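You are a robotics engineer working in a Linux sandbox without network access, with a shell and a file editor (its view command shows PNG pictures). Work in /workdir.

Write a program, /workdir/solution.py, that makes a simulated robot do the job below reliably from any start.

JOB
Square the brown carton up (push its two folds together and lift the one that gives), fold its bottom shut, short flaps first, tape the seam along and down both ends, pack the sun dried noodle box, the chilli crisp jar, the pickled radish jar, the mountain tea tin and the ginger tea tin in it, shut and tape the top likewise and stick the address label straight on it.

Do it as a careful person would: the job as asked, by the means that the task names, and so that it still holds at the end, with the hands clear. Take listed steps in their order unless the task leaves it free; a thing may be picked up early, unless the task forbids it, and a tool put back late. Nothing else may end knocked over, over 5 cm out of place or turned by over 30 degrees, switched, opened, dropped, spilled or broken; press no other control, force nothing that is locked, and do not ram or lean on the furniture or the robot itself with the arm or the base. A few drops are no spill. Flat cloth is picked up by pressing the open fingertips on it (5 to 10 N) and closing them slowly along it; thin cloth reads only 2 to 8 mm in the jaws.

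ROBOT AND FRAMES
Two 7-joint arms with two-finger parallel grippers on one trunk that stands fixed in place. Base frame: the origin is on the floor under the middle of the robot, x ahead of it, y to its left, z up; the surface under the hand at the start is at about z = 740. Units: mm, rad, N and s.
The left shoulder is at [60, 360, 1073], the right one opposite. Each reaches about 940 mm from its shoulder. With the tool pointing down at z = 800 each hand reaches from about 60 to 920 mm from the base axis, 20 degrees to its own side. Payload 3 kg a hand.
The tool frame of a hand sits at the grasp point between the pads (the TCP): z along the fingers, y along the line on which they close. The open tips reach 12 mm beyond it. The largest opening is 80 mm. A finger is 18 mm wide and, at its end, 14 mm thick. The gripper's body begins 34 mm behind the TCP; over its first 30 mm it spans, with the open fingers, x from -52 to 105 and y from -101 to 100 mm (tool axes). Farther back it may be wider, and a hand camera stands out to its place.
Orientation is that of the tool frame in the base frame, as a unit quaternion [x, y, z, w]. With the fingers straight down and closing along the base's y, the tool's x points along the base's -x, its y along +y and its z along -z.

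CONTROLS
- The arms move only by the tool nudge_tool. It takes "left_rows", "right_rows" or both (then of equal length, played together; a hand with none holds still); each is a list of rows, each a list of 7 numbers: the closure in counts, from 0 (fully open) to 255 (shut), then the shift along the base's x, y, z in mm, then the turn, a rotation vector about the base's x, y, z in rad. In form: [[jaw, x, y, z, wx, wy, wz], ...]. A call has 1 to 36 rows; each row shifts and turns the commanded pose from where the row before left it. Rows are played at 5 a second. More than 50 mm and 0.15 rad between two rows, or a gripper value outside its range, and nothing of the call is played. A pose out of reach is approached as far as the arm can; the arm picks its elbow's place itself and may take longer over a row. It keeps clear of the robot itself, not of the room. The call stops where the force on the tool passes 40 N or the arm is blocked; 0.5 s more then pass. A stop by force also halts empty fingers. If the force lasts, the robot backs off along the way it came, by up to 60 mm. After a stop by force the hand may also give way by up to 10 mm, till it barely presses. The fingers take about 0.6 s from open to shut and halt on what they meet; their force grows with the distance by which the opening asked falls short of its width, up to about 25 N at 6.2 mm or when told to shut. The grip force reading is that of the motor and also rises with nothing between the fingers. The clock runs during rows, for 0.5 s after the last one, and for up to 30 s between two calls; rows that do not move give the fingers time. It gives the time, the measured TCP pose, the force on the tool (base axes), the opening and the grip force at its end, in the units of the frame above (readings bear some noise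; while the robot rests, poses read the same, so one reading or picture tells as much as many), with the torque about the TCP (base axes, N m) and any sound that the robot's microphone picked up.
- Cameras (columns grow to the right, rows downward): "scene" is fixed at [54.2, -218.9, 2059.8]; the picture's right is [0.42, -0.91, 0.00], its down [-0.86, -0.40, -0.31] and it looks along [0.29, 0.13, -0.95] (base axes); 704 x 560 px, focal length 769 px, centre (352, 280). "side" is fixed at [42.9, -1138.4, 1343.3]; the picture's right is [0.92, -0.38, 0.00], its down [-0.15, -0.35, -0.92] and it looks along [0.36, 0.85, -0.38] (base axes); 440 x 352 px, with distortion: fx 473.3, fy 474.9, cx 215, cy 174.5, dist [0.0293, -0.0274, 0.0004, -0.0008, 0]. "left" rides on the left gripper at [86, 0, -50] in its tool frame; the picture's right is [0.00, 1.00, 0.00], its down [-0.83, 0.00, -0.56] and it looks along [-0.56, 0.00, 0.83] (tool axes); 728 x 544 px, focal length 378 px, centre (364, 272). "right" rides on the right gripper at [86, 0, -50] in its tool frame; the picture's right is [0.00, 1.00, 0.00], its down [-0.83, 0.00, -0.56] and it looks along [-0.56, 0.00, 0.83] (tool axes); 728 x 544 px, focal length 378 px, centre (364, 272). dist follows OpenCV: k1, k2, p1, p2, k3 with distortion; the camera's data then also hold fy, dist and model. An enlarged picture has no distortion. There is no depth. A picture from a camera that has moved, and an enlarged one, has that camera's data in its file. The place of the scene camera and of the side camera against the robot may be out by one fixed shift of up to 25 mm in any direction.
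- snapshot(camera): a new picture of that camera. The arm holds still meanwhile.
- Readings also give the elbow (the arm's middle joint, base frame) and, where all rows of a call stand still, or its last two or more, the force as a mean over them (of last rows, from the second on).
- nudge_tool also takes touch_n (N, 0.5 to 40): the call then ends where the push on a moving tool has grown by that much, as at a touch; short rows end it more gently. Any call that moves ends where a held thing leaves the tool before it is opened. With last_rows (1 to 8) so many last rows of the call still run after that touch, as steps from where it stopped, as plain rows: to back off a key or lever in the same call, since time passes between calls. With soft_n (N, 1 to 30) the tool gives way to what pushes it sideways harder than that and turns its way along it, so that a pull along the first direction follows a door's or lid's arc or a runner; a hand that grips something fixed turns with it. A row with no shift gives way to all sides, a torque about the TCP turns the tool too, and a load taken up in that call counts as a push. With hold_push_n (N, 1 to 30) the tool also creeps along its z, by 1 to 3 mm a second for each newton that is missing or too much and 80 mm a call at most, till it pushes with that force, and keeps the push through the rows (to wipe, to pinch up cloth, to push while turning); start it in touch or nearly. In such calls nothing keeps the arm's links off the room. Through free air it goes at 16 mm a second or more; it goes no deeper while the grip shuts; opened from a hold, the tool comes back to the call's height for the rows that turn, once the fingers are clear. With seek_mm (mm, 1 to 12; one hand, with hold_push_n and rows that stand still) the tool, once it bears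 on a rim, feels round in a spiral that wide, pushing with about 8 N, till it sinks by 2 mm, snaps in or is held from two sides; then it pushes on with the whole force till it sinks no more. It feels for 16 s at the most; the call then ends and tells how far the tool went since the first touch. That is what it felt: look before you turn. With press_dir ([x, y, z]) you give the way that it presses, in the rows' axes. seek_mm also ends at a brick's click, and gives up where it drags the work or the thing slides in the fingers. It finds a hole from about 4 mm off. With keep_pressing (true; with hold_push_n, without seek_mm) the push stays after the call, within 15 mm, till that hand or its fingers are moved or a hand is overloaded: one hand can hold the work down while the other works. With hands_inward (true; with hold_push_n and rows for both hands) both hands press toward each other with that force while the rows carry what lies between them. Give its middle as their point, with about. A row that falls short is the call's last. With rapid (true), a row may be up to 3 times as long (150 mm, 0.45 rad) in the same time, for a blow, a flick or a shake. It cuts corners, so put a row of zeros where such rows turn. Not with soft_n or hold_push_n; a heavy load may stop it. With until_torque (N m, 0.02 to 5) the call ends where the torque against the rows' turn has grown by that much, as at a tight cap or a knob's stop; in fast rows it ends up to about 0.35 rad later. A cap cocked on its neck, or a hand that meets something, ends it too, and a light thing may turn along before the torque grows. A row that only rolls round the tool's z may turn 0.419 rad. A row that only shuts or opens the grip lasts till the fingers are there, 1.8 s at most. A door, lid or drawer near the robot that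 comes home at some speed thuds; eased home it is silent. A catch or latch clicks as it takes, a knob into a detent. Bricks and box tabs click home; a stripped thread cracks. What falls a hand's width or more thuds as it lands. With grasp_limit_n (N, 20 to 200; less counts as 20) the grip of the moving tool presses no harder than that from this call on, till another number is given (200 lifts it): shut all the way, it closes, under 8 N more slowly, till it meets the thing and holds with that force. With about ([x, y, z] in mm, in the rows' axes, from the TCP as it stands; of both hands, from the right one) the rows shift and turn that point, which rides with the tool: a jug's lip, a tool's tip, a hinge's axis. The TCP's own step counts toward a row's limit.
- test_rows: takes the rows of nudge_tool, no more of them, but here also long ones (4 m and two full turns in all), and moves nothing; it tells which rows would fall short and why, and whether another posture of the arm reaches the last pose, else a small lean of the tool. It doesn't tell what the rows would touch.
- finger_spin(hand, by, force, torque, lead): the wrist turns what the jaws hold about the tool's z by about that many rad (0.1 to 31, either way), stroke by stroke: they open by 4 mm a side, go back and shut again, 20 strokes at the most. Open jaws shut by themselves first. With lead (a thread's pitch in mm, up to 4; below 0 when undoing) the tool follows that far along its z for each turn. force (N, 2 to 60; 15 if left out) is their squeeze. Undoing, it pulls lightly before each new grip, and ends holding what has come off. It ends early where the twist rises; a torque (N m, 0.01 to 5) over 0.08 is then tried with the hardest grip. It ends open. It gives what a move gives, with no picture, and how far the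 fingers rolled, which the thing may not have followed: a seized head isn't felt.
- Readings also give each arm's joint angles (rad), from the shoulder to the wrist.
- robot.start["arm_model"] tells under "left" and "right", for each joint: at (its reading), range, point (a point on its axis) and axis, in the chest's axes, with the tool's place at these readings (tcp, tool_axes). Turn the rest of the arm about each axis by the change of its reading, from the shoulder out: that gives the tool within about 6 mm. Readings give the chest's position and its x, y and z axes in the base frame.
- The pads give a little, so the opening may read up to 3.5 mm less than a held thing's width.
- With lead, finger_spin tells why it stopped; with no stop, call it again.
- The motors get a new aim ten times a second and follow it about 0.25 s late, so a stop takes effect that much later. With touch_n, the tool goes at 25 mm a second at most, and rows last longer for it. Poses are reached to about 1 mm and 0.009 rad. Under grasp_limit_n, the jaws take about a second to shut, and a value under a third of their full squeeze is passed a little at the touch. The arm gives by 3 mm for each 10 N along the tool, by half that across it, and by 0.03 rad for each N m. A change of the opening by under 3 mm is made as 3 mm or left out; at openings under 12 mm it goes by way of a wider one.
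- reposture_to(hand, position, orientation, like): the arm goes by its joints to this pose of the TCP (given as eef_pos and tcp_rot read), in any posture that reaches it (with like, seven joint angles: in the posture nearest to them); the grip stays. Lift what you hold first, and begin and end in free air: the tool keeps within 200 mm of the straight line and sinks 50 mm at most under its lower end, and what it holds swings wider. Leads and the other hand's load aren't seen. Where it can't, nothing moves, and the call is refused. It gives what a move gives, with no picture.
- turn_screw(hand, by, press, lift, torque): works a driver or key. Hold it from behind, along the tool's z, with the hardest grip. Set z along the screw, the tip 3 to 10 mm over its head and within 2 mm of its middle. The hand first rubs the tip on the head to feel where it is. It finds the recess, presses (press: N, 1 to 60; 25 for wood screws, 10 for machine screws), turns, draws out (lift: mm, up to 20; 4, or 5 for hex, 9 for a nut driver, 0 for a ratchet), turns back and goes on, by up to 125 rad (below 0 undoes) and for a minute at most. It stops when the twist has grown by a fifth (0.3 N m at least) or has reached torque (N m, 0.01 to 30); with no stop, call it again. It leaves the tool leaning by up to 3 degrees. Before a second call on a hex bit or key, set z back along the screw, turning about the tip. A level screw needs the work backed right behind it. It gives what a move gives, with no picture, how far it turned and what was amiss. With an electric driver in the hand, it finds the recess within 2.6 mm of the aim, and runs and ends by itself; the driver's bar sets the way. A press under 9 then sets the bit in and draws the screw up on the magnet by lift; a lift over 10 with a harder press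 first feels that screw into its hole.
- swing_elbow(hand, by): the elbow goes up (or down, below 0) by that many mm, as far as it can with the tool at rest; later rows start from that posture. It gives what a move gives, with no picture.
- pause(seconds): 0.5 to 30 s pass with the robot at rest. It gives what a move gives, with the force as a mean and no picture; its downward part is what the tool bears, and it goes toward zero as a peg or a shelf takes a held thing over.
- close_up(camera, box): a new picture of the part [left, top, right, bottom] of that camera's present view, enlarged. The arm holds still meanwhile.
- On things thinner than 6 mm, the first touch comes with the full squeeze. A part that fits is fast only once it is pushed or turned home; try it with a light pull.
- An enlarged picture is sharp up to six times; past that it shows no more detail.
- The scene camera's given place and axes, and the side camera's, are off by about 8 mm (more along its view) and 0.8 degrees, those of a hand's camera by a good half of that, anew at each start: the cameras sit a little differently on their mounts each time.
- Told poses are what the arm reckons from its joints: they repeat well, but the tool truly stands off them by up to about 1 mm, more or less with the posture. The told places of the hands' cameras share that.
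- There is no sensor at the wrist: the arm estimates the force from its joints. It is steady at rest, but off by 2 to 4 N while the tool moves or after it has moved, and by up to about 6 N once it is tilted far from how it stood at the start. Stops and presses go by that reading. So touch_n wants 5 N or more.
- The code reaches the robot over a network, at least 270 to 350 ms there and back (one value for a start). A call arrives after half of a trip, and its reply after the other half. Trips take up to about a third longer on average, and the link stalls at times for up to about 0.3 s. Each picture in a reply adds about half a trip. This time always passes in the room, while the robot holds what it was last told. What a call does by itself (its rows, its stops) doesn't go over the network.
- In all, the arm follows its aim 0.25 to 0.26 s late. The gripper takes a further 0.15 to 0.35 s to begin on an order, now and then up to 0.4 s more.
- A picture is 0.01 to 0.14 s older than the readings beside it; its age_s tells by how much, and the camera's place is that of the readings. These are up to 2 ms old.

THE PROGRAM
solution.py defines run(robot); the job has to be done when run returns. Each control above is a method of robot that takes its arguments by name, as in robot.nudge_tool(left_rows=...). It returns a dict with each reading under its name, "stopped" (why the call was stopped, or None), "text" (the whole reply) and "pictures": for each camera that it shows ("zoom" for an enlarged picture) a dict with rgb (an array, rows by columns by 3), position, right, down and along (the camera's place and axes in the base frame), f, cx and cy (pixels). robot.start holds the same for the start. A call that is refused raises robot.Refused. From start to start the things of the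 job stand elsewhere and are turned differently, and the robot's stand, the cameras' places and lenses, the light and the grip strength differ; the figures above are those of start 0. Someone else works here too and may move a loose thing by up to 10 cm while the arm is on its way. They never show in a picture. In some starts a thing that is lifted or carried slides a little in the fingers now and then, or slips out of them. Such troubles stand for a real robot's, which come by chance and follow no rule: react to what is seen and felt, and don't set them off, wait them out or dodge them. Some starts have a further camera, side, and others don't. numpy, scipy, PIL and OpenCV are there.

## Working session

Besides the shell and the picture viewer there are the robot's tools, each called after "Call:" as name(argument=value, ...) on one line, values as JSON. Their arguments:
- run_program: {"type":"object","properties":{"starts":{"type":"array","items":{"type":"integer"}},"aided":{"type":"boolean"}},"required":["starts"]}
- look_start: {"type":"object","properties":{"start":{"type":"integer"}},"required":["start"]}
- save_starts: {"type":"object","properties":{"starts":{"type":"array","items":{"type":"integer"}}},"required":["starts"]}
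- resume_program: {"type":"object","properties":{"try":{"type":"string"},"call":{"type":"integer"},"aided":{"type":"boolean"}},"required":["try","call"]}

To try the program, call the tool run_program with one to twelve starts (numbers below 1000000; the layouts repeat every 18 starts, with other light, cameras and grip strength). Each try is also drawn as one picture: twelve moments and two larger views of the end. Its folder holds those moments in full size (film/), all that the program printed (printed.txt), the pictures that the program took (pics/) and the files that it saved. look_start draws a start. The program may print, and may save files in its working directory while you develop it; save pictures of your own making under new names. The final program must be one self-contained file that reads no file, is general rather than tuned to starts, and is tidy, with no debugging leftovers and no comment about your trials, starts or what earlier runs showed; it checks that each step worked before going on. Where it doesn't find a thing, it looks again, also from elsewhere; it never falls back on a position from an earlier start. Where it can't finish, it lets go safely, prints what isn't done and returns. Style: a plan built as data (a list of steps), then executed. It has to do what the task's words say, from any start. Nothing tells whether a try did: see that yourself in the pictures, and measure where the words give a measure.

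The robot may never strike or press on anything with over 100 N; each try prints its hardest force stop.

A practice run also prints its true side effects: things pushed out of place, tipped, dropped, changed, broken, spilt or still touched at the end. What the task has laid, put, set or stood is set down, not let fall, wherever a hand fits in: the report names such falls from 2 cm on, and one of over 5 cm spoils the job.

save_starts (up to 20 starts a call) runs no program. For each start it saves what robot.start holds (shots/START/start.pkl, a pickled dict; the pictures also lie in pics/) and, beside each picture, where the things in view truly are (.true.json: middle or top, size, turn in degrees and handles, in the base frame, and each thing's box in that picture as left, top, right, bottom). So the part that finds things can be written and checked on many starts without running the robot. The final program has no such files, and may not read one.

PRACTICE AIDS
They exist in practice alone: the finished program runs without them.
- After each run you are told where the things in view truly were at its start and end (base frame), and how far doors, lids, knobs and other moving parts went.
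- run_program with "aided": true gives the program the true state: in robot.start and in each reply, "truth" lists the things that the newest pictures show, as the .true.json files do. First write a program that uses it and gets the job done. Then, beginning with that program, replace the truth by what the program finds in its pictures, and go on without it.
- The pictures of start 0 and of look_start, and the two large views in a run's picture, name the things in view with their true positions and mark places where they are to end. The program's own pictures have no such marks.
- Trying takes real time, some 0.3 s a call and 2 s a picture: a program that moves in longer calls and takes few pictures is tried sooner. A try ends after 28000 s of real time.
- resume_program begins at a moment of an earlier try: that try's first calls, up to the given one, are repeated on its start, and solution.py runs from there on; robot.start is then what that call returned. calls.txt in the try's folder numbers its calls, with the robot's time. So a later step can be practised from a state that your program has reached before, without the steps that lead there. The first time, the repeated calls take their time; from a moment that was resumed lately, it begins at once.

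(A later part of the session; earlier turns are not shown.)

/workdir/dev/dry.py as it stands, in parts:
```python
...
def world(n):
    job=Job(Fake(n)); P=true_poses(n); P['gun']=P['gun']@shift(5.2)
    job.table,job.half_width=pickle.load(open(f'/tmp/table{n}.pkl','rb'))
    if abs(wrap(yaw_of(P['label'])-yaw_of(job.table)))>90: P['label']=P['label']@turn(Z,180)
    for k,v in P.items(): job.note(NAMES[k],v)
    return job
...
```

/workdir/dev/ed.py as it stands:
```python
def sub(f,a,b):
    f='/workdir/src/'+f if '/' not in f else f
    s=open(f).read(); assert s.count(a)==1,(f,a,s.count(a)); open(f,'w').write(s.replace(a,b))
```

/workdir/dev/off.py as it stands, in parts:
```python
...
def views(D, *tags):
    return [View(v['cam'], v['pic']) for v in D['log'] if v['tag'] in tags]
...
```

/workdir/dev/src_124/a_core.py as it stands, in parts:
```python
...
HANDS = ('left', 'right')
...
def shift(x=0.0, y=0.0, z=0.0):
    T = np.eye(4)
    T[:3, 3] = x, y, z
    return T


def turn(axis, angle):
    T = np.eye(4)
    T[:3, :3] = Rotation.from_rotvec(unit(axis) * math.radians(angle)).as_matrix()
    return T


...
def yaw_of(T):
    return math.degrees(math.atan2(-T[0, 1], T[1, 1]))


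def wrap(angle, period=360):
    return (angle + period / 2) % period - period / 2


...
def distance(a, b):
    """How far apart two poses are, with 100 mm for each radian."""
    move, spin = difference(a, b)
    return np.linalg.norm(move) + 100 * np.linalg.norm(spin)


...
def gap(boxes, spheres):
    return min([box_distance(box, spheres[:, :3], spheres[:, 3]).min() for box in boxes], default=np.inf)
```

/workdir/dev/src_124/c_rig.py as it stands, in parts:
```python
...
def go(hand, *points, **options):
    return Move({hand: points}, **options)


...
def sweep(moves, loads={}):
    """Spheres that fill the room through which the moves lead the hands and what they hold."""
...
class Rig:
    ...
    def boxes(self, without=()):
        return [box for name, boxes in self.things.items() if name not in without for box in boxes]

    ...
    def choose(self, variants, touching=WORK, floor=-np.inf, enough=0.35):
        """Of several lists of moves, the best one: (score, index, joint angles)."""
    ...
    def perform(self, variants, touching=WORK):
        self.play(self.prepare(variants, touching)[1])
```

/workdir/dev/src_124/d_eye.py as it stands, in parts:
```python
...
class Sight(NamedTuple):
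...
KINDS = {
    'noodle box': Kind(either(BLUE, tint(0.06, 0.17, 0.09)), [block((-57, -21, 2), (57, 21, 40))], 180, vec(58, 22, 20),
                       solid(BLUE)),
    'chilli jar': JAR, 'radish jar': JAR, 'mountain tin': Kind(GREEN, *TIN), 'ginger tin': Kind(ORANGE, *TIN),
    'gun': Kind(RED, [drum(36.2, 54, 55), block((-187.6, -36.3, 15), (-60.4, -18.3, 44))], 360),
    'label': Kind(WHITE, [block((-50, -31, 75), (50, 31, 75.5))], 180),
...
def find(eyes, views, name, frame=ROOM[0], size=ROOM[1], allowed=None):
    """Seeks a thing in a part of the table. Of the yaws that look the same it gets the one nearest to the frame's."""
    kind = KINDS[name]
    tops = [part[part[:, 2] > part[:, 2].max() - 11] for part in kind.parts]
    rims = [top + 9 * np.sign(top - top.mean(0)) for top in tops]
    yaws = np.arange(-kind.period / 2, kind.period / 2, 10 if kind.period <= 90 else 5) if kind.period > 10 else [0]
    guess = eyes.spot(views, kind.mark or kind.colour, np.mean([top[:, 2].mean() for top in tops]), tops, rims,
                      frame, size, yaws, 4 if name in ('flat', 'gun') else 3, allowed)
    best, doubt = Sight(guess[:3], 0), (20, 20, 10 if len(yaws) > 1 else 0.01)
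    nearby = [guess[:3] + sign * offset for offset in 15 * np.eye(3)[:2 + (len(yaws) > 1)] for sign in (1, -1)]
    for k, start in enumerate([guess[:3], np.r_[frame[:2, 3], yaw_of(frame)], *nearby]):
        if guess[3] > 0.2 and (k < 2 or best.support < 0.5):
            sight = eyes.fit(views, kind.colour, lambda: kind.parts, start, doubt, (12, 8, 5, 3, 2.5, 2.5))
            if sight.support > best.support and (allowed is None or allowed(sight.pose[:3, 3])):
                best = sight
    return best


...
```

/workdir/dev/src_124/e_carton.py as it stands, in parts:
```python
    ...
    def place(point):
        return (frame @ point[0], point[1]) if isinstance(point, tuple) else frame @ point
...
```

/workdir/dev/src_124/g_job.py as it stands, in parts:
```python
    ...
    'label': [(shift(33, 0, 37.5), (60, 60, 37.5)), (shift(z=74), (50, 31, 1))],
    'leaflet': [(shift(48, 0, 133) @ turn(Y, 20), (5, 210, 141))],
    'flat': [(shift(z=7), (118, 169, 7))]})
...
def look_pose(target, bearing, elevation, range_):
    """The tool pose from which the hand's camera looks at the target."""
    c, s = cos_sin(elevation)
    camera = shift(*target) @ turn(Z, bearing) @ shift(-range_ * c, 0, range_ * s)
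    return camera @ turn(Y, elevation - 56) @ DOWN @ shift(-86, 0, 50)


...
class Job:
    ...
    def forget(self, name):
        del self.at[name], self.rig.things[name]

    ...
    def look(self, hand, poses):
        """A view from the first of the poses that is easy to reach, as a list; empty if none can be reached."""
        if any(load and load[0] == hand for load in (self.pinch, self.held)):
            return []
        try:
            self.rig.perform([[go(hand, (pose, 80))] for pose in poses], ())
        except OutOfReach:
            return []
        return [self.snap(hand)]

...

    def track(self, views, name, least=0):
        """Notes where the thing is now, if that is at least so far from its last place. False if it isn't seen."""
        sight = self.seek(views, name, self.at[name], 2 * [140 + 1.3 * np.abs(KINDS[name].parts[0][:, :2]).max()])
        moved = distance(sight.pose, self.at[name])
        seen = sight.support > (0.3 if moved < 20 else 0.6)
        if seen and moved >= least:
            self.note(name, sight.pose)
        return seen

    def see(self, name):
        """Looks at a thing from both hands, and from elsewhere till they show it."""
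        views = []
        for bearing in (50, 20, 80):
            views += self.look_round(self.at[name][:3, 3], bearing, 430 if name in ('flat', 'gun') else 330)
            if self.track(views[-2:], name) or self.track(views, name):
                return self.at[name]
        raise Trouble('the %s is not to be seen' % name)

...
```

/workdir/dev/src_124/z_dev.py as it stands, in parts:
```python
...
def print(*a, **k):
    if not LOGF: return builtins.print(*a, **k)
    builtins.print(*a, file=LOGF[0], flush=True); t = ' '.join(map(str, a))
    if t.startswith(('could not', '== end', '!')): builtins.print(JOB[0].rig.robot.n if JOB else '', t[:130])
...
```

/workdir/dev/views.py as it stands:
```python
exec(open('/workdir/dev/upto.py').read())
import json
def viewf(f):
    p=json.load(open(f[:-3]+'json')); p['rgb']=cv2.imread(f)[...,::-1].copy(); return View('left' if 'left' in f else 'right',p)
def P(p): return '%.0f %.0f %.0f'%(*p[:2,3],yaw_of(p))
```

```bash
cd /workdir; cat src/h_steps.py | head -330
```

```text
# ---------------------------------------------------------------- steps: looking over the table and making room

def survey(job):
    """Finds everything, and how the cameras sit on their mounts."""
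    rig, eyes = job.rig, job.eyes
    rig.things['unseen'] = [(shift(1300, 0, 700), (680, 3000, 305))]
    views = [view for hand in HANDS for view in job.look(hand, [shift(340, 200 * SIDE[hand], 1170) @ DOWN])]
    flat = find(eyes, views, 'flat')
    for hand in HANDS[::-1]:
        for bearing in (0, 90, -90, 180):
            views += job.look(hand, [look_pose(flat.pose[:3, 3], flat.values[2] + bearing + aside, elevation, 430)
                                     for elevation in (62, 72) for aside in (0, 25, -25)])
    flat = eyes.fit(views, BROWN, lambda: KINDS['flat'].parts, flat.values, (20, 20, 10), (14, 8, 5, 3, 2.5), True)
    table = find_table(eyes, views, flat.pose)
    job.table, job.half_width = table.pose, table.values[3]
    sights = {'flat': flat, 'leaflet': find_leaflet(eyes, views, job.table)}
    for name in ('flat', 'leaflet', 'gun', 'label') + GOODS:
        sight = sights.get(name) or job.seek(views, name, job.table @ shift(200), (300, job.half_width + 60))
        if sight.support < 0.2:
            raise Trouble('the %s is not to be seen' % name)
        job.note(name, sight.pose)
    jars = sorted((job.at[name] for name in GOODS[1:3]), key=lambda jar: -eyes.chart(views, RED, 50, jar, (30, 30), 3)[1][..., 0].mean())
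    for name, jar in zip(GOODS[1:3], jars):
        job.note(name, jar)
    del rig.things['unseen']


WORK_STRIP = 168                    # the carton needs the table up to this far left of its middle
NOODLES = GOODS[0]


def grip_width(name):
    return 2 * KINDS[name].size[1]


def grip(name, yaw=0, offset=0):
    """The tool's pose in the frame of one of the goods. It is held by its top, since the hand does not fit into the carton."""
    return shift(z=42 if name == NOODLES else 58) @ turn(Z, yaw) @ shift(offset) @ DOWN


def yaws(name):
    return sorted(range(-180, 180, max(30, KINDS[name].period)), key=abs)


def grips(name):
    return [(yaw, offset) for offset in ((0, 11, -11) if 'tin' in name else (0,)) for yaw in yaws(name)]


def grip_room(name, poses, boxes):
    """For each pose of one of the goods, the room between the boxes and the hand in its best grip."""
    hand = np.vstack([fingers(grip_width(name) + 13), HAND_BODY[:9:4]])
    centres = apply(np.reshape(poses, (-1, 1, 4, 4)) @ [grip(name, *way) for way in grips(name) if way[0] >= 0], hand[:, :3])
    return np.min([box_distance(box, centres, hand[:, 3]).min(-1) for box in boxes], axis=0).max(1)


def drawn_out(job):
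    """Where the noodle box has to be for the hand to fit between it and the leaflet; None if it is there."""
    leaflet, box = job.at['leaflet'], job.at[NOODLES]
    x, y, _ = apply(np.linalg.inv(leaflet), box[:3, 3])
    return shift(*-leaflet[:3, 0] * (x + 90)) @ box if x > -81 and abs(y) < 290 else None


def standing_up(lying):
    ways = [(hand, camera, swing) for swing in (0, 18) for hand in HANDS for camera in (1, -1)]
    return Task(lambda goal: [stand_up(lying, goal, *way) for way in ways])


def can_stand(job, place, least=0.12):
    """Whether a hand could take the carton, if it lay at that place, and stand it up."""
    goal = stand(*place[:2, 3], yaw_of(place), UPRIGHT)
    return job.rig.choose(standing_up(lying_at(place)).variants(goal), WORK + GOODS, least, least)[1] is not None


def can_lie(job, place):
    return (job.inset(apply(place, [(-108, 90, 0), (-108, -90, 0)])) > 0
            and gap(job.rig.boxes(WORK), cloud((place @ shift(-20), (150, 104, 110)))) > 8 and can_stand(job, place))


def blocks_noodles(job, flat):
    noodles = drawn_out(job)
    return noodles is not None and gap(bodies(NOODLES, noodles), filling(bodies('flat', flat))) < 5


def best_bench(job, leftmost):
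    flat, fixed = job.at['flat'], job.rig.boxes(WORK + GOODS)
    places = [job.table @ stand(x, y, yaw, 0) for x in range(80, 240, 15) for y in range(-20, leftmost, 15) for yaw in (0, 5, 10, -10)]
    best = -0.4, None
    for place in sorted([flat] + places, key=lambda place: distance(place, flat)):
        cost = (0.03 * (place is not flat) + 0.001 * distance(place, flat) + 0.02 * blocks_noodles(job, place)
                + 0.0015 * max(0, job.on_table(place[:3, 3])[1] - 30))
        if best[0] + cost < 0.2 and gap(fixed, filling(bodies('flat', place))) > 5:
            score = job.rig.rate(square_up(place), WORK + GOODS, 0)[0]
            worth = np.interp(score, (0, 0.08, 0.2), (-0.1, 0.12, 0.2)) - cost
            if score > 0 and worth > best[0]:
                best = max(best, (worth - 0.06 * (not can_stand(job, place)), place), key=lambda option: option[0])
    return best[1]


def choose_bench(job):
    """Picks the place for squaring up, the flat's own or a better one near it, that leaves room for the goods."""
    for leftmost in (90, 45, 15):
        job.bench = best_bench(job, leftmost)
        if job.bench is not None and arrangement(job) is not None:
            return
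    raise OutOfReach('there is no place to square the carton up')


def waiting_place(job):
    """Where the flat leaves room for drawing the noodle box out."""
    places = [job.bench] + [blend(job.at['flat'], job.table @ shift(90), share) for share in np.linspace(0, 1, 11)]
    return next((place for place in places if not blocks_noodles(job, place)), places[-1])


class Yard:
    """The parts of the table where the goods may wait."""

    def __init__(self, job):
        needed = sweep(take_gun(job.at['gun'], 0))
        if 'flat' in job.at:
            path = [box for end in (job.at['flat'], job.bench) for share in np.linspace(0, 1, 4)
                    for box in bodies('flat', blend(waiting_place(job), end, share))]
            needed = np.vstack([needed, sweep(square_up(job.bench)), filling(path)])
        wider = 0.6 * (-170 - job.table[1, 3])
        self.job, self.needed, self.fixed = job, needed[needed[:, 2] - needed[:, 3] < TABLE + 80], job.rig.boxes(GROUND + GOODS)
        self.strip = job.table @ shift(250, wider / 2), (250, WORK_STRIP + wider / 2, 120)
        self.verdicts = {}

    def aside(self, name, pose, margin):
        return gap([self.strip], filling(bodies(name, pose))) > margin and gap(bodies(name, pose), self.needed) > 7 + margin

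    def handy(self, name, pose):
        job, own = self.job, filling(bodies(name, pose))
        reaches = [[np.linalg.norm((p[:3, 3] - arm.shoulder)[:2]) for p in (pose, job.at[name])] for arm in job.rig.arms.values()]
        return (any(315 < min(reach) and max(reach) < 740 for reach in reaches) and job.inset(own[:, :3]) > 8
                and gap(job.rig.things['leaflet'], np.array(beads(*apply(pose, [100 * Z, 260 * Z]), 115, 3))) > 0
                and gap(self.fixed + [(job.at['label'], (50, 31, 999))], own) > 12
                and grip_room(name, pose, self.fixed + [self.strip])[0] > 4)

    def spots(self, name, turns, sides):
        poses = [self.job.table @ stand(x, side * y, yaw, 0) for side in sides for x in [*range(33, 300, 10), *range(450, 560, 25)]
                 for y in range(166, 350, 10) for yaw in turns]
        return np.array([pose for pose in poses if self.aside(name, pose, 2) and self.handy(name, pose)]).reshape(-1, 4, 4)

    def reachable(self, name, goal):
        job, key = self.job, (name, goal.tobytes())
        if key not in self.verdicts:
            start = drawn_out(job) if name == NOODLES and drawn_out(job) is not None else job.at[name]
            plan, options = good_moves(job, name, *aside_of(job, name, goal))
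            self.verdicts[key] = any(job.rig.rate(moves, GROUND + GOODS, 0)[0] > 0
                                     and job.rig.rate(moves[6:], GROUND + GOODS, 0.1)[0] > 0.1
                                     for moves in (plan(start, *option) for option in options))
        return self.verdicts[key]


def arrangement(job):
    """A few moves, as (name, goal), that put the goods out of the way and leave room for the hand at each."""
    def others(at, names):
        return [box for name in names for box in bodies(name, at[name])]

    def room_in_turn(at):
        return min([grip_room(name, at[name], others(at, job.goods[k + 1:]) + yard.fixed + [yard.strip])[0]
                    for k, name in enumerate(job.goods)], default=np.inf)

    def draft(goal, whim, thrift):
        at, moves, tightest, coming = dict(job.at), [], 12, [] if goal is None else bodies(NOODLES, goal)
        for name in map(str, rng.permutation(small)):
            own = bodies(name, at[name])
            blocks = coming and min(grip_room(NOODLES, goal, own)[0], gap(coming, filling(own))) < (8 if whim else 3)
            if name in astray or blocks or rng.random() < whim:
                near = others(at, set(job.goods) - {name})
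                rooms = [box_distance(box, small_spots[:, :3, 3] + 20 * Z, 25) for box in near + coming]
                room = np.reshape(rooms, (-1, len(small_spots))).min(0, initial=30)
                k = np.argmax(np.minimum(room, rng.uniform(8, 30)) + rng.uniform(0, 3, len(room)) - thrift * remote(small_spots))
                tightest = min(tightest, room[k], *grip_room(name, [at[name], small_spots[k]], near + yard.fixed))
                at[name] = small_spots[k]
                moves.append((name, at[name]))
        if coming:
            tightest = min(tightest, gap(others(at, small), filling(coming)))
            at[NOODLES] = goal
            moves.append((NOODLES, goal))
        return min(tightest, room_in_turn(at)), moves

    def remote(poses):
        return job.on_table(poses[..., :3, 3])[..., 0] > 400

    rng, yard, small = np.random.default_rng(0), Yard(job), [name for name in job.goods if name != NOODLES]
    astray = [name for name in job.goods if not yard.aside(name, job.at[name], -2)]
    if not astray and room_in_turn(job.at) > 3:
        return []
    small_spots = yard.spots('ginger tin', [0], [1])
    long_spots = yard.spots(NOODLES, (0, 90), (1, -1)) if NOODLES in astray else [None]
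    styles = [(0, 30), (0, 8), (0.15, 30), (0.15, 8)] * (1 + 250 // (1 + len(long_spots))) * bool(len(small_spots))
    drafts = [draft(goal, *style) for goal in long_spots for style in styles]
    drafts = [(sum(3.5 + 3 * remote(goal) + 0.002 * distance(job.at[name], goal) for name, goal in moves) - tightest, moves)
              for tightest, moves in drafts if tightest > 3]
    drafts.sort(key=lambda costed: costed[0])
    return next((moves for _, moves in drafts if all(yard.reachable(*move) for move in moves[::-1])), None)


def aside_of(job, name, goal):
    """The destination of one of the goods on the table. It is carried low where nothing is in its way."""
    reach = np.hypot(*KINDS[name].size[:2])
    track = np.linspace([*job.at[name][:2, 3], TABLE + 60, reach], [*goal[:2, 3], TABLE + 60, reach], 40)
    return [goal @ turn(Z, yaw) for yaw in yaws(name)], TABLE + (32 if gap(job.rig.boxes(GROUND + (name,)), track) > 8 else 88)


def good_moves(job, name, goals, height, aside=(0, 0)):
    """A plan for `approach`, and its options, that takes one of the goods to one of these poses at that height."""
    def plan(pose, hand, way, goal):
        under = min(0, box_distance((job.at['label'], (50, 31, 999)), pose[:3, 3], 36))
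        spin = wrap(yaw_of(goal) - way[0] - first_yaw) + wrap(first_yaw - yaw_of(pose))
        return transfer(hand, pose @ grip(name, *way), grip_width(name), 1.5 * under * job.at['label'][:2, 0],
                        height + grip(name)[2, 3], spin, goal @ grip(name, 0, way[1]), aside)

    def fits(way):
        return gap(job.rig.things.get('carton', []), sweep(pick('left', job.at[name] @ grip(name, *way), 60))) > 4

    first_yaw = yaw_of(job.at[name])                # a closer look must not change the sense of a half turn
    options = [(hand, way, goal) for way in filter(fits, grips(name)) for goal in goals for hand in HANDS]
    return plan, sorted(options, key=lambda o: distance(job.at[name] @ grip(name, *o[1]), o[2] @ grip(name)) + 30 * abs(o[1][1]))


def move_good(job, name, destination, touching=GROUND):
    rig = job.rig
    (hand, way, goal), moves = job.approach(name, *good_moves(job, name, *destination), touching)
    rig.play(moves[:3])
    job.held = Held(hand, name, from_above(set_down(hand, rig.aim[hand], grip_width(name), TABLE + 150)))
    rig.play(moves[3:])
    job.held = None
    return goal


def clear_goods(job, insist=True):
    moves = arrangement(job)
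    if moves is None and insist:
        raise OutOfReach('there is no room to put the goods aside')
    for name, goal in moves or ():
        if name != NOODLES or drawn_out(job) is None:
            job.note(name, move_good(job, name, aside_of(job, name, goal)))


def slide_flat(job, goal):
    """Where the flat lags behind the fingers, they aim past the goal."""
    for share in (1, 1.5, 1.5, 1.5, 1.5):
        flat = job.see('flat')
        if distance(flat, goal) < 7:
            return flat
        aim, pressed = blend(flat, goal, share), [shift(z=24) @ turn(Z, yaw) @ DOWN for yaw in (0, 90, -90)]
        job.rig.perform([drag(hand, flat @ tool, aim @ tool, 70) for tool in pressed for hand in HANDS[::-1]], WORK + (NOODLES,))
        job.note('flat', goal)
    raise Trouble('the flat does not slide')


def make_way(job):
    if blocks_noodles(job, job.at['flat']):
        slide_flat(job, waiting_place(job))


def draw_out_noodles(job):
    def plan(box, hand, yaw):
        tool = shift(z=52) @ turn(Z, yaw) @ DOWN
        return drag(hand, box @ tool, goal @ tool, 60)

    for _ in range(3):
        goal = drawn_out(job)
        if goal is None:
            return
        job.rig.play(job.approach(NOODLES, plan, [(hand, yaw) for hand in HANDS for yaw in (90, -90)])[1])
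        job.note(NOODLES, goal)
        job.see(NOODLES)
    raise Trouble('the noodle box does not slide')


# ---------------------------------------------------------------- steps on the carton

def square(job):
    if 'flat' in job.at:
        job.bench = slide_flat(job, job.bench)
        if job.rig.rate(square_up(job.bench), WORK + GOODS)[0] < 0.04:
            choose_bench(job)
            clear_goods(job)
            job.bench = slide_flat(job, job.bench)
        clear_goods(job)
        job.rig.perform([square_up(job.bench)])
        job.forget('flat')
        job.note_carton(lying_at(job.bench), STRAIGHT)
        job.see_carton(STRAIGHT)
    if abs(job.skew) > 20:
        raise Trouble('the walls are not square')


SPREAD, SHORT_DOWN, SHORT_IN, LONG_UP = (75, 75, 68, 68), (-62, -62, 0, 0), (-50, -50, 68, 68), (-50, -50, 19, 19)
LID_DOWN, SHUT = (-87, -87, -45, -45), (-90,) * 4
SHORT_FLAPS = [Task(lambda carton, side=side: [fold_short_flap(carton, hand, side) for hand in HANDS[::side]]) for side in (-1, 1)]
TAPE = Task(lambda carton: [from_above(hold_lid(carton) + lay_tape(carton, 122, 22))], LID_DOWN, WORK + ('gun',), {'right': GUN_BODY})
GRIPPING = Task(lambda carton: carries(carton, carton))
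EASY = {BOTTOM_UP: (415, -150, -30), UPRIGHT: (430, -220, -8)}      # x, y and yaw about which the arms work best
EASY_TAPING, EASY_TIPPING = (410, -150, -30), (470, -145, -5)
LEANS = (0, 8, -8, 16)                              # of the hand that takes the gun


def bending(first, last, long, wait=0):
    hands = [('right', 13), ('left', 0), ('left', 13)] if long else [(None, 0)]
    widest = max(first, last)
    return Task(lambda carton: [bend_flaps(carton, first, last, far, splay, wait) for far, splay in hands],
                (*SPREAD[:2], widest, widest) if long else (widest, widest, 0, 0))


def long_flaps(far=0, near=0, crease=0):
    return Task(lambda carton: [fold_long_flaps(carton, hand, pitch, far, near, crease) for pitch in (0, 15) for hand in HANDS])


def taping(job, spare=18):
    """Fetching the gun and taping, with that much to spare of the right arm's reach."""
    return [Task(lambda carton: [take_gun(job.at['gun'], lean) for lean in LEANS], LID_DOWN, ('table', 'gun')),
            TAPE._replace(variants=lambda carton: TAPE.variants(shift(spare, spare / 2) @ carton)), TAPE]


def do(job, task):
    job.stage([task], EASY[round(job.carton[2, 3])])
    job.do(task)


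def confirm(job, flaps):
    """Looks whether the flaps lean about as they should. Those that are to be folded in may lie lower."""
    job.see_carton(flaps)
    if any(seen > wanted + 25 or wanted > -30 and seen < wanted - 25 for seen, wanted in zip(job.flaps, flaps)):
        raise Trouble('the flaps lean at %d, %d, %d and %d degrees' % job.flaps)
```

```bash
cd /workdir; sed -n 331,540p src/h_steps.py; cat src/a_core.py
```

```text
def shift_lying(job):
    """Carries the lying carton to where a hand can take it by its flap."""
    here, top = stand(*job.carton[:2, 3], yaw_of(job.carton), TABLE + 99), shift(0, job.skew / 2)
    places = [here @ stand(x, y, yaw, 0) for x in range(0, 140, 20) for y in range(-60, 140, 30) for yaw in (0, -10)]
    for place in sorted(places, key=lambda place: distance(place, here @ shift(60))):
        variants = carries(here @ top, place @ top, [(0, 50, 0), (0, 50, 9)])
        if can_lie(job, place) and job.rig.choose(variants)[0] > 0.05:
            return job.bring(job.rig.prepare(variants)[1], lying_at(place))


def stand_carton(job, height, tasks):
    if not is_standing(job.carton):
        if not can_stand(job, job.carton, 0.07):
            shift_lying(job)
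        standing = standing_up(job.carton)
        goal = job.station(tasks + [standing], stand(*EASY[height], height), taping(job) + [GRIPPING])
        job.bring(job.rig.prepare(standing.variants(goal))[1], goal)


def stand_bottom_up(job):
    stand_carton(job, BOTTOM_UP, [long_flaps()] + SHORT_FLAPS)


def fold_short_bottom_flaps(job):
    for task in SHORT_FLAPS:
        do(job, task)
    confirm(job, SHORT_DOWN)


def fold_long(job, crease):
    do(job, long_flaps(*np.maximum(job.flaps[2:], -35), crease))
    confirm(job, LID_DOWN)


def settle_gun(rig):
    """Bobs the hand till the gun's handle darkens the camera, and then grips it hard."""
    here = rig.aim['right']
    for share in (0.6, 0.55, 0.5, 0.45):
        if (rig.robot.snapshot(camera='right')['pictures']['right']['rgb'][:150].mean(2) < 25).mean() > share:
            return rig.nudge(go('right', here, squeeze=FIRM, wait=1, width=HANDLE))
        rig.nudge(go('right', *[shift(z=-49) @ here, here] * 4, step=50))
    raise Trouble('the gun does not settle in the hand')


def tape(job, seam):
    rig = job.rig
    if job.seams == seam and max(job.flaps[2:]) < -75:
        return
    job.stage(taping(job, 10), EASY_TAPING, 0.1, taping(job))
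    (lean,), moves = job.approach('gun', take_gun, [(lean,) for lean in LEANS], ('table',))
    rig.play(moves[:3])
    rig.loads, job.held = TAPE.loads, Held('right', 'gun', put_gun(job.homes.setdefault(seam, job.at['gun']), lean))
    rig.play(moves[3:])
    settle_gun(rig)
    job.do(TAPE)
    job.seams = seam
    job.put_back()
    confirm(job, SHUT)


def tip(job):
    def options(carton):
        places = [place for place in (carton, carton @ shift(40)) if can_lie(job, place)]
        return [(lying_at(place), leans) for place in places for leans in ((0, 0), (-20, 3))]

    def variants(carton):
        return [tip_over(carton, *option) for option in options(carton)]

    if is_standing(job.carton):
        job.stage([Task(variants, job.flaps)], EASY_TIPPING, 0.08)
        index, moves = job.rig.prepare(variants(job.carton))
        job.bring(moves, options(job.carton)[index][0])


SLOTS = dict(zip(GOODS, [(0, 0, -30), (32, -49, -42), (-32, -49, -42), (32, 49, -42), (-32, 49, -42)]))


def slot(carton, name):
    """The destination of one of the goods in the carton. The jaws close along the seam."""
    goals = [carton @ shift(*SLOTS[name]) @ turn(Z, yaw) for yaw in (0, 180)]
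    return goals, TABLE + 135, 5 * np.sign(SLOTS[name][1]) * carton[:2, 1]


def stand_upright(job):
    def packing(name):
        def variants(carton):
            plan, options = good_moves(job, name, *slot(carton, name))
            return [plan(job.at[name], *option) for option in options]
        return Task(variants, SPREAD, WORK + GOODS)

    stand_carton(job, UPRIGHT, [bending(0, 140, False), bending(0, 130, True), long_flaps(19, 19)._replace(touching=WORK + GOODS)]
                 + [packing(name) for name in job.goods])


def spread_flaps(job):
    for long, last in ((False, 140), (True, 130)):
        if min(job.flaps[2 * long:][:2]) < 50:
            do(job, bending(0, last, long))
    confirm(job, SPREAD)


def packed(job, name):
    """Whether the last look at the carton showed this one of the goods in its place."""
    kind = KINDS[name]
    floor = job.carton @ shift(*SLOTS[name][:2], -44)
    chart = job.eyes.chart(job.views, kind.mark or kind.colour, 2 * kind.size[2], floor, (15, 21 if kind.mark else 12), 3)[1]
    return chart[..., 0].mean() > (0.1 if kind.mark else 0.4)


def pack(job, name):
    if not packed(job, name):
        move_good(job, name, slot(job.carton, name), WORK)
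        job.see_carton(job.flaps)
        if not packed(job, name):
            raise Trouble('it is not to be seen in the carton')
    job.forget(name)


def fold_short_top_flaps(job):
    if max(job.flaps[:2]) > -25:
        do(job, bending(75, -103, False, 20))
        confirm(job, SHORT_IN)


def raise_long_top_flaps(job):
    if max(job.flaps[2:]) > 40:
        do(job, bending(68, 0, True, 20))
        confirm(job, LONG_UP)


def laying(hand, camera):
    """The label is to lie along the seam, in the middle of one half of the lid."""
    return Task(lambda carton: [lay_label(carton @ stand(35 * half, 0, -90 * SIDE[hand], LID), hand, camera) for half in (-1, 1)],
                SHUT, WORK, {hand: LABEL_BODY})


def peel(job):
    rig = job.rig
    ways = [(hand, camera) for hand in HANDS for camera in (1, -1)]
    ways = [way for way in ways if rig.rate(peel_label(job.at['label'], *way), WORK + ('label',))[0] > 0]
    job.stage([Task(lambda carton: [moves for way in ways for moves in laying(*way).variants(carton)], SHUT)], EASY[UPRIGHT], 0.08)
    way, moves = job.approach('label', peel_label, [max(ways, key=lambda way: job.ease([laying(*way)], job.carton, 0, 0.3))])
    rig.play(moves)
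    job.pinch = way


def see_label(job):
    """Its pose on the lid."""
    job.see_carton(SHUT)
    sheet, lid = block((-50, -31, 102), (50, 31, 102.5)), job.carton @ stand(0, 0, 90, -50)
    guess = job.eyes.spot(job.views, solid(WHITE), 102, [sheet], [sheet * 1.25], lid, (60, 60), range(-20, 21, 5))
    sight = job.eyes.fit(job.views, WHITE, lambda: [sheet], guess[:3], (20, 20, 10))
    if sight.support < 0.4:
        raise Trouble('the label is not to be seen on the lid')
    return sight.pose @ shift(z=102)


def stick(job):
    task = laying(*job.pinch)
    job.rig.loads = task.loads
    job.do(task)
    job.rig.loads, job.pinch = {}, None


def press(job):
    label = see_label(job)
    job.rig.perform([press_label(label, hand, yaw) for hand in HANDS for yaw in (0, 180)])
    skew = abs(wrap(yaw_of(see_label(job)) - yaw_of(job.carton), 90))
    if skew > 6:
        print('the label is %.0f degrees askew' % skew)


def stand_clear(job):
    for hand in HANDS:
        job.rig.park(hand)


PLAN = [
    ('look over the table', survey),
    ('choose a place for squaring up', choose_bench),
    ('put the goods aside', clear_goods),
    ('make way for the noodle box', make_way),
    ('draw the noodle box away from the leaflet', draw_out_noodles),
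    ('put the noodle box aside', clear_goods),
    ('square the carton up', square),
    ('stand it bottom up', stand_bottom_up),
    ('fold the short bottom flaps', fold_short_bottom_flaps),
    ('fold the long bottom flaps', fold_long, 10),
    ('tape the bottom', tape, 1),
    ('tip the carton over', tip),
    ('stand it upright', stand_upright),
    ('spread the top flaps', spread_flaps),
    *[('pack the ' + name, pack, name) for name in GOODS],
    ('fold the short top flaps', fold_short_top_flaps),
    ('raise the long top flaps', raise_long_top_flaps),
    ('fold the long top flaps', fold_long, 60),
    ('tape the top', tape, 2),
    ('peel the label off', peel),
    ('stick it on the lid', stick),
    ('press it down', press),
    ('take the hands away', stand_clear),
]
"""Sets up a flat carton, packs it, tapes it and labels it with two arms. Units: mm, N, degrees."""
import math
from itertools import takewhile
from typing import NamedTuple

import cv2
import numpy as np
from scipy.spatial.transform import Rotation

X, Y, Z = np.eye(3)
HANDS = ('left', 'right')
OTHER = {'left': 'right', 'right': 'left'}
SIDE = {'left': 1, 'right': -1}
TABLE = 740.0
HIGH = 1090.0                       # height at which the hands travel


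class Trouble(Exception):
    """A step did not work."""


class OutOfReach(Trouble):
    """The arms have no way to do something, and did not try."""


# ---------------------------------------------------------------- geometry

def vec(*values):
    return np.array(values, float)


def unit(v):
    return np.asarray(v, float) / np.linalg.norm(v)


def cos_sin(angle):
    return math.cos(math.radians(angle)), math.sin(math.radians(angle))


def shift(x=0.0, y=0.0, z=0.0):
    T = np.eye(4)
    T[:3, 3] = x, y, z
    return T


def turn(axis, angle):
    T = np.eye(4)
    T[:3, :3] = Rotation.from_rotvec(unit(axis) * math.radians(angle)).as_matrix()
    return T


def stand(x, y, yaw, z=TABLE):
    return shift(x, y, z) @ turn(Z, yaw)


def axes(z, x):
    """The orientation whose z axis is z and whose x axis is nearest to x."""
    z = unit(z)
    x = unit(x - z * np.dot(x, z))
    T = np.eye(4)
    T[:3, :3] = np.column_stack([x, np.cross(z, x), z])
    return T


def touch(place, orientation, part=(0, 0, 0)):
    """The tool pose that brings the tool's point `part` to `place`."""
    return shift(*place) @ orientation @ shift(*-vec(*part))


def apply(T, points):
    return np.asarray(points, float) @ T[..., :3, :3].swapaxes(-1, -2) + (T[:3, 3] if T.ndim == 2 else T[..., None, :3, 3])


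def yaw_of(T):
    return math.degrees(math.atan2(-T[0, 1], T[1, 1]))


def wrap(angle, period=360):
    return (angle + period / 2) % period - period / 2


def raised(T, height=HIGH):
    return shift(z=max(0, height - T[2, 3])) @ T


def difference(a, b):
    return b[:3, 3] - a[:3, 3], Rotation.from_matrix(b[:3, :3] @ a[:3, :3].T).as_rotvec()


def distance(a, b):
    """How far apart two poses are, with 100 mm for each radian."""
    move, spin = difference(a, b)
    return np.linalg.norm(move) + 100 * np.linalg.norm(spin)


def blend(a, b, share):
    move, spin = difference(a, b)
    T = shift(*(a[:3, 3] + move * share))
    T[:3, :3] = Rotation.from_rotvec(spin * share).as_matrix() @ a[:3, :3]
    return T


def row_count(a, b, step, spin_step):
    move, spin = difference(a, b)
    return max(1, math.ceil(max(np.linalg.norm(move) / step, np.linalg.norm(spin) / spin_step) - 1e-6))


def filled(ways, step, spin_step):
    """Equally long lists of poses for each hand, with poses between them so that no step is longer than given."""
    out = {hand: [way[0]] for hand, way in ways.items()}
    for goals in list(zip(*ways.values()))[1:]:
        starts = [way[-1] for way in out.values()]
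        n = max(row_count(a, b, step, spin_step) for a, b in zip(starts, goals))
        for way, a, b in zip(out.values(), starts, goals):
            way += [blend(a, b, k / n) for k in range(1, n + 1)]
    return out


DOWN = axes(-Z, -X)                 # fingers down, closing along y, camera toward the robot


def box_distance(box, centres, radii=0):
    """Distances from spheres to a box, given as (pose, half sizes), or a drum, given as (pose, (radius, half height))."""
    local = apply(np.linalg.inv(box[0]), centres)
    if len(box[1]) == 2:
        local = np.stack([np.hypot(local[..., 0], local[..., 1]), local[..., 2]], -1)
    outside = np.abs(local) - box[1]
    return np.linalg.norm(np.maximum(outside, 0), axis=-1) + np.minimum(outside.max(-1), 0) - radii


def cloud(box):
    """Spheres (rows of centre and radius) that stand in for a box or a drum."""
    pose, half = box
    if len(half) == 2:
        return np.array([[*apply(pose, (0, 0, z)), half[0]] for z in (-half[1] / 2, half[1] / 2)])
    grid = np.stack(np.meshgrid(*[np.linspace(-h, h, int(h / 12) + 2) for h in half]), -1).reshape(-1, 3)
    return np.c_[apply(pose, grid), np.zeros(len(grid))]


def gap(boxes, spheres):
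    return min([box_distance(box, spheres[:, :3], spheres[:, 3]).min() for box in boxes], default=np.inf)
```

```bash
cd /workdir; cat > /tmp/e1.py <<'EOF'
exec(open('/workdir/dev/ed.py').read())
sub('g_job.py', """    def track(self, views, name, least=0):
        \"\"\"Notes where the thing is now, if that is at least so far from its last place. False if it isn't seen.\"\"\"
""", """    def track(self, views, name, least=0, sure=0.6):
        \"\"\"Notes where the thing is now, if that is at least so far from its last place. False if it isn't seen.
        At a new place it takes a support of `sure` to count as seen.\"\"\"
""")
sub('g_job.py', "(0.3 if moved < 20 else 0.6)", "(0.3 if moved < 20 else sure)")
sub('g_job.py', "self.track(views[-2:], name) or self.track(views, name):", "self.track(views[-2:], name) or self.track(views, name, sure=0.4):")
sub('d_eye.py', """    best, doubt = Sight(guess[:3], 0), (20, 20, 10 if len(yaws) > 1 else 0.01)
""", """    best, doubt = Sight(guess[:3], 0), (20, 20, 10 if len(yaws) > 1 else 0.01)
""")
sub('d_eye.py', """    kind = KINDS[name]
    tops = [part""", """    def merit(sight):
        return sight.support + 0.2 * (sight.support > 0.3 and distance(sight.pose, frame) < 8)

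    kind = KINDS[name]
    tops = [part""")
sub('d_eye.py', "if sight.support > best.support and (allowed", "if merit(sight) > merit(best) and (allowed")
sub('g_job.py', """    'leaflet': [(shift(48, 0, 133) @ turn(Y, 20), (5, 210, 141))],""",
 """    'leaflet': [(shift(48, 0, 133) @ turn(Y, 20), (5, 210, 141)), (shift(145, 0, 133) @ turn(Y, -20), (5, 210, 141))],""")
sub('g_job.py', """        try:
            self.rig.perform([[go(hand, (pose, 80))] for pose in poses], ())
""", """        looks = [[go(hand, (pose, 80))] for pose in poses]
        try:
            self.rig.perform([moves for moves in looks if gap(self.rig.boxes(), sweep(moves)) > 25], ())
""")
EOF
python3 /tmp/e1.py; diff -r src dev/src_124; cat dev/upto.py; ls dev | head -100; ls runs/124* 2>/dev/null | head; ls
```

```text
diff -r src/d_eye.py dev/src_124/d_eye.py
213,215d212
<     def merit(sight):
<         return sight.support + 0.2 * (sight.support > 0.3 and distance(sight.pose, frame) < 8)
< 
227c224
<             if merit(sight) > merit(best) and (allowed is None or allowed(sight.pose[:3, 3])):
---
>             if sight.support > best.support and (allowed is None or allowed(sight.pose[:3, 3])):
diff -r src/g_job.py dev/src_124/g_job.py
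9c9
<     'leaflet': [(shift(48, 0, 133) @ turn(Y, 20), (5, 210, 141)), (shift(145, 0, 133) @ turn(Y, -20), (5, 210, 141))],
---
>     'leaflet': [(shift(48, 0, 133) @ turn(Y, 20), (5, 210, 141))],
104d103
<         looks = [[go(hand, (pose, 80))] for pose in poses]
106c105
<             self.rig.perform([moves for moves in looks if gap(self.rig.boxes(), sweep(moves)) > 25], ())
---
>             self.rig.perform([[go(hand, (pose, 80))] for pose in poses], ())
131,133c130,131
<     def track(self, views, name, least=0, sure=0.6):
<         """Notes where the thing is now, if that is at least so far from its last place. False if it isn't seen.
<         At a new place it takes a support of `sure` to count as seen."""
---
>     def track(self, views, name, least=0):
>         """Notes where the thing is now, if that is at least so far from its last place. False if it isn't seen."""
136c134
<         seen = sight.support > (0.3 if moved < 20 else sure)
---
>         seen = sight.support > (0.3 if moved < 20 else 0.6)
146c144
<             if self.track(views[-2:], name) or self.track(views, name, sure=0.4):
---
>             if self.track(views[-2:], name) or self.track(views, name):
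"""upto(n, k): the dry job of layout n before step k, cached"""
exec(open('/workdir/dev/st.py').read())
import os
def upto(n, k, fresh=False):
    global rig
    job = world(n); first = 1
    for j in range(k, 1, -1):
        f = f'/tmp/dry_{n}_{j}.pkl'
        if os.path.exists(f) and not fresh:
            own, job.rig.things = pickle.load(open(f, 'rb')); vars(job).update(own); first = j; break
    for j in range(first, k):
        text, step, *args = PLAN[j]; (_draw if step is draw_out_noodles else step)(job, *args)
        pickle.dump(({a: v for a, v in vars(job).items() if a not in ('rig', 'eyes', 'views', 'held')}, job.rig.things), open(f'/tmp/dry_{n}_{j+1}.pkl', 'wb'))
    rig = job.rig; return job
def table(job, tasks, poses, names):
    print('pose', names)
    for p in poses:
        if job.inset(apply(p, [(-72, 0, 0), (0, 104, 0), (0, -104, 0)])) > 8:
            print('%4d %4d %4d ' % (*p[:2, 3], round(yaw_of(p))), ' '.join('%5.2f' % job.ease([t], p, -0.5, 0.3) for t in tasks), flush=True)
base.py
bk.py
bundle.py
cal.py
col.py
collect.py
dry.py
ed.py
ends.py
fold.py
geo.py
gun.py
k2.py
kin.py
lay.py
layouts.py
mk.py
mont.py
off.py
pic.py
pl.py
refit.py
refit2.py
scan2.py
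scan_fold.py
scan_joint.py
scan_tape.py
see.py
show.sh
sq.py
src_118
src_121
src_122
src_123
src_124
st.py
test_survey.py
tip.py
top.py
upto.py
views.py
runs/124_start162:
calls.txt
film
film.png
log.txt
pics
printed.txt
solution.py
state00.pkl
state01.pkl
dev
pics
runs
shots
solution.py
src
start0
```

```bash
cd /workdir; cat dev/dry.py; cat dev/st.py; cat dev/off.py; nproc; free -g
```

```text
"""dry run of the plan with perfect execution"""
exec(open('/workdir/dev/layouts.py').read())
from multiprocessing import Pool
NAMES={'chilli':'chilli jar','radish':'radish jar','mountain':'mountain tin','ginger':'ginger tin','noodle':'noodle box','gun':'gun','label':'label','leaflet':'leaflet','flat':'flat'}
def world(n):
    job=Job(Fake(n)); P=true_poses(n); P['gun']=P['gun']@shift(5.2)
    job.table,job.half_width=pickle.load(open(f'/tmp/table{n}.pkl','rb'))
    if abs(wrap(yaw_of(P['label'])-yaw_of(job.table)))>90: P['label']=P['label']@turn(Z,180)
    for k,v in P.items(): job.note(NAMES[k],v)
    return job
LOG=[]
def _prepare(self, variants, touching=WORK, f=Rig.prepare):
    sc,i,_=self.choose(variants,touching,-9); LOG.append('%.2f'%sc)
    if sc<0.04 and i is not None:
        global rig; rig=self; why(variants[i],touching); sys.stdout.flush()
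    return f(self,variants,touching)
_mg=move_good
def move_good(job,name,*d):
    g=_mg(job,name,*d)
    if d[0][1]<TABLE+130: LOG.append("[%s %d,%d]"%(name[:3],*job.on_table(g[:3,3])[:2]))
    return g
Rig.prepare=_prepare; Rig.play=lambda s,m:None
Job.snap=lambda s,h:None; Job.track=lambda s,v,n,l=0:True; Job.see=lambda s,n:s.at[n]
Job.look_round=lambda s,*a:[]
def _fit(s,views,e,flaps):
    LOG.append('@%d,%d,%d'%(*e[:2,3],round(yaw_of(e)))); return Sight(np.r_[e[:2,3],yaw_of(e),flaps if is_standing(e) else [0]],1)
Job.fit_carton=_fit
Fake.snapshot=lambda s,camera:{'pictures':{camera:{'rgb':np.zeros((544,728,3))}}}
Rig.park=lambda s,h:None; Rig.nudge=lambda s,m:True
def packed(job,name,seen=set()):
    was=(id(job),name) in seen; seen.add((id(job),name)); KEEPJ.append(job); return was
KEEPJ=[]
def see_label(job): return job.carton@stand(35,0,-90,LID)
def _draw(job):
    g=drawn_out(job)
    if g is not None:
        LOG.append('%.2f'%job.rig.choose([drag(h,job.at[NOODLES]@t,g@t,60) for h in HANDS for t in [shift(z=52)@turn(Z,y)@DOWN for y in (90,-90)]],WORK+(NOODLES,))[0]); job.note(NOODLES,g)
def picture(n,job):
    im=base(n,False)
    for k,p in job.at.items():
        if 'jar' in k: cv2.circle(im,tuple(px(p[:3,3]).tolist()),10,(0,160,200),1)
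        if 'tin' in k: rect(im,p,23.5,23.5,(0,140,0))
        if 'noodle' in k: rect(im,p,58,22,(255,0,0))
        if 'flat' in k: rect(im,p,118,169,(30,90,160))
    return im
def dry(n,last=99):
    job=world(n); out=[]; im=None; was=['']
    for k,(text,step,*args) in enumerate(PLAN[1:last],1):
        LOG.clear(); t0=time.time()
        try: (_draw if step is draw_out_noodles else step)(job,*args)
        except Trouble as e: out.append('%s FAIL %s %s'%(step.__name__,LOG,e)); break
        if step is choose_bench: LOG.append(str((np.linalg.inv(job.table)@job.bench)[:2,3].round().tolist()+[round(yaw_of(job.bench)-yaw_of(job.table))]))
        if k==5: im=picture(n,job); rect(im,job.bench,118,169,(200,200,0))
        L=[l for l in LOG if (l[0]=='@' and l!=was[0] and not was.__setitem__(0,l)) or l[0]=='[' or (l[0] not in '@[' and float(l)<0.16)]
        if L or time.time()-t0>30: out.append('%d%s %s%s'%(k,step.__name__[:7],' '.join(L),' (%.0fs)'%(time.time()-t0) if time.time()-t0>30 else ''))
    print("%d: "%n+"|".join(out),flush=True)
    return '%d: '%n+'|'.join(out), picture(n,job) if im is None else im
if __name__=='__main__':
    last=int(sys.argv[1]); ns=[int(a) for a in sys.argv[2:]] or range(18)
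    with Pool(2) as p: R=p.starmap(dry,[(n,last) for n in ns],1)
    sheet([r[1] for r in R],'/workdir/pics/lay.png')
import sys; A=sys.argv[:]; sys.argv=['x']; __name__='x'
exec(open('/workdir/dev/dry.py').read())
def load(run,start,k):
    global rig
    job=Job(Fake(start%18)); own,mount,things,jaws,loads,n=pickle.load(open(f'/workdir/runs/{run}_start{start}/state{k:02d}.pkl','rb'))
    vars(job).update(own); job.eyes.mount,job.rig.things,job.rig.jaws,job.rig.loads=mount,things,jaws,loads; rig=job.rig
    return job
"""offline use of the program's parts"""
import glob, pickle, sys
exec(''.join(open(f).read() for f in sorted(glob.glob('/workdir/src/*.py'))))
class Fake:
    Refused = RuntimeError
    def __init__(s, n): s.start = pickle.load(open(f'/workdir/shots/{n}/start.pkl', 'rb'))
rig = Rig(Fake(11))
def hand_gap(Tl, Tr, load=None, wl=80):
    f = np.array(beads((0,wl/2+7,4),(0,wl/2+13,-26),10,3) + beads((0,-wl/2-7,4),(0,-wl/2-13,-26),10,3))
    a = np.vstack([HAND_BODY, f]); b = HAND_BODY if load is None else np.vstack([HAND_BODY, load])
    return (np.linalg.norm(apply(Tl, a[:, :3])[:, None] - apply(Tr, b[:, :3])[None], axis=-1) - a[:, 3, None] - b[:, 3]).min()
Rig.choose, Rig.prepare, Job.track, find_carton = _choose, _prepare, _track, _find_carton
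def why(moves, touching=WORK):
    ways = filled(strokes(moves), 70, 0.3); best = {}
    for hand, stroke in ways.items():
        arm = rig.arms[hand]; paths, sc = rig.postures(hand, stroke); best[hand] = paths; q = paths[0]
        err = np.linalg.norm(arm.forward(q)[0] - np.array(stroke)[:, :3, 3], axis=1)
        free = np.minimum(q - arm.limits[:, 0], arm.limits[:, 1] - q); k = np.unravel_index(free.argmin(), free.shape)
        c, r = rig.outline(hand, q)
        rooms = {n: (round(min(box_distance(b, c, r)[:, :LINK_BEADS].min() for b in B)), round(gap(B, sweep([m._replace(ways={hand: m.ways[hand]}) for m in moves if hand in m.ways], rig.loads)))) for n, B in rig.things.items()}
        print(hand, np.round(sc, 2).tolist(), 'err %.0f at %d/%d' % (err.max(), err.argmax(), len(q)), stroke[err.argmax()][:3, 3], 'limit j%d %.2f at %d' % (k[1] + 1, free.min(), k[0]), 'j4min %.2f j6 %.2f' % (q[:, 3].min(), np.abs(q[:, 5]).min()), {n: v for n, v in rooms.items() if v[0] < 60 or (v[1] < 40 and n not in touching)})
    if len(best) == 2:
        room = arm_room(rig.outline('left', best['left'][0]), rig.outline('right', best['right'][0])); print('arms', np.round(room, 2).tolist())
def scene11():
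    rig.things['leaflet'] = (stand(774,-150,0, 873) @ shift(-48) @ turn(Y, 20), vec(5, 210, 141)); rig.things['feeder'] = (stand(660, 147, 4, 777), vec(60, 60, 38))
import json
def truth(s):
    T={}
    for f in glob.glob(f'/workdir/shots/{s}/pics/*.true.json'):
        for t in json.load(open(f))['things']: T[t['name']]=t
    return T
def data(n):
    """collected views of layout n"""
    D = pickle.load(open(glob.glob(f'/workdir/runs/08[56]_start{18 + n}/data.pkl')[0], 'rb'))
    for v in D['log']: v['pic']['rgb'] = cv2.imdecode(np.frombuffer(v.pop('png'), np.uint8), 1)
    return D
_truth0 = truth
def truth(n):
    return {**_truth0(n), **{k: v for k, v in pickle.load(open(glob.glob(f'/workdir/runs/08[56]_start{18 + n}/data.pkl')[0], 'rb'))['truth'].items() if 'size' in v}}
def views(D, *tags):
    return [View(v['cam'], v['pic']) for v in D['log'] if v['tag'] in tags]
def true_poses(n):
    T=truth(n); P={k.split()[0]: stand(*T[k]['centre'][:2],T[k]['yaw']) for k in T if 'jar' in k or ' tin' in k or 'noodle' in k or 'address' in k}
    t=T['brown carton']; P['flat']=stand(*t['centre'][:2],t['yaw']+90)@shift(0,-70)
    t=T['red tape gun']; P['gun']=stand(*t['handles'][0][:2], t['yaw']) @ shift(125, 27.3)
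    t=T['carton leaflet']; P['leaflet']=stand(*t['centre'][:2],t['yaw']+90)@shift(-96.5)
    P['noodle']=P.pop('sun'); P['radish']=P.pop('pickled'); P['label']=P.pop('address')@turn(Z,90)
    return P
def draw(eyes, view, rgb, parts, colour=(0,255,0)):
    P=[view.project(p, eyes.mount[view.hand]) for p in parts]; w,nn=outline_points(P)
    for u,v in w@np.vstack(P): cv2.circle(rgb,(int(round(u)),int(round(v))),0,colour,-1)
2
               total        used        free      shared  buff/cache   available
Mem:               3           0           3           0           0           3
Swap:              0           0           0
```

```bash
cd /workdir; cat > /tmp/t1.py <<'EOF'
exec(open('/workdir/dev/views.py').read())
def pickl(job, hand, poses, lim):
    looks=[[go(hand,(p,80))] for p in poses]
    g=[gap(job.rig.boxes(), sweep(m)) for m in looks]
    keep=[k for k in range(len(g)) if g[k]>lim]
    sc,i,_=job.rig.choose([looks[k] for k in keep],(),0)
    return None if i is None else (keep[i], round(g[keep[i]]))
for n in [0,1,2,3,4,5,6,7,8,9,10,11,12,13,14,17]:
    job=world(n); flat=job.at['flat']
    for k in list(job.at): job.forget(k)
    job.rig.things['unseen']=[(shift(1300, 0, 700), (680, 3000, 305))]
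    out=[]
    for hand in HANDS:
        for bearing in (0,90,-90,180):
            poses=[look_pose(flat[:3,3], wrap(yaw_of(flat),180)+bearing+aside, el, 430) for el in (62,72) for aside in (0,25,-25)]
            a,b=pickl(job,hand,poses,0),pickl(job,hand,poses,25)
            out.append('=' if a==b and a else '-' if a==b else '%s>%s'%(a,b))
    print(n,' '.join(out),flush=True)
EOF
time OMP_NUM_THREADS=1 python3 /tmp/t1.py
```

```text
0 = = = = = = = =
1 = = = = = = = =
2 = = = = = = = =
3 = = = = = = = =
4 = = = = = = = =
5 = = = = = = = =
6 = = = = = = = =
7 = = = = = = = =
8 = = = = = = = =
9 = = = = = = = =
10 = = = = = = = =
11 = = = = = = = =
12 = = = = = = = =
13 = = = = = = = =
14 = = = = = = = =
17 = - = - = = = =
real	0m8.168s
user	0m7.749s
sys	0m0.274s
```

```bash
cd /workdir; sed -i 's/Job.track=lambda s,v,n,l=0:True/Job.track=lambda s,v,n,l=0,sure=0:True/' dev/dry.py; time OMP_NUM_THREADS=1 timeout 560 python3 dev/dry.py 6 5 6 10 4 2 3 2>&1 | cut -c1-300
```

```text
6: 1choose_ [185.0, 25.0, 0]|2clear_g [mou 243,265] [gin 253,336] [chi 123,266]|5clear_g [noo 33,296]
5: 1choose_ [155.0, 40.0, 5] (51s)|2clear_g [chi 33,286] [gin 73,336] [rad 193,306]|5clear_g [noo 499,336]
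10: 1choose_ [200.0, 25.0, 0] (35s)|2clear_g [gin 33,206] [rad 253,326] [chi 33,266] 0.15 [noo 123,286]
4: 1choose_ [170.0, 25.0, 0] (51s)|2clear_g [mou 103,336] [chi 223,266] [gin 103,266]|5clear_g [noo 273,326]
2: 1choose_ [155.0, -5.0, 10] (46s)|2clear_g [chi 233,336] [mou 43,256] [gin 475,326]|5clear_g [noo 163,296]
3: 1choose_ [170.0, 25.0, 5]|2clear_g [rad 33,286] [mou 213,336] [gin 93,266] [chi 83,336]|5clear_g [noo 213,-336]
real	3m15.925s
user	6m9.760s
sys	0m1.185s
```

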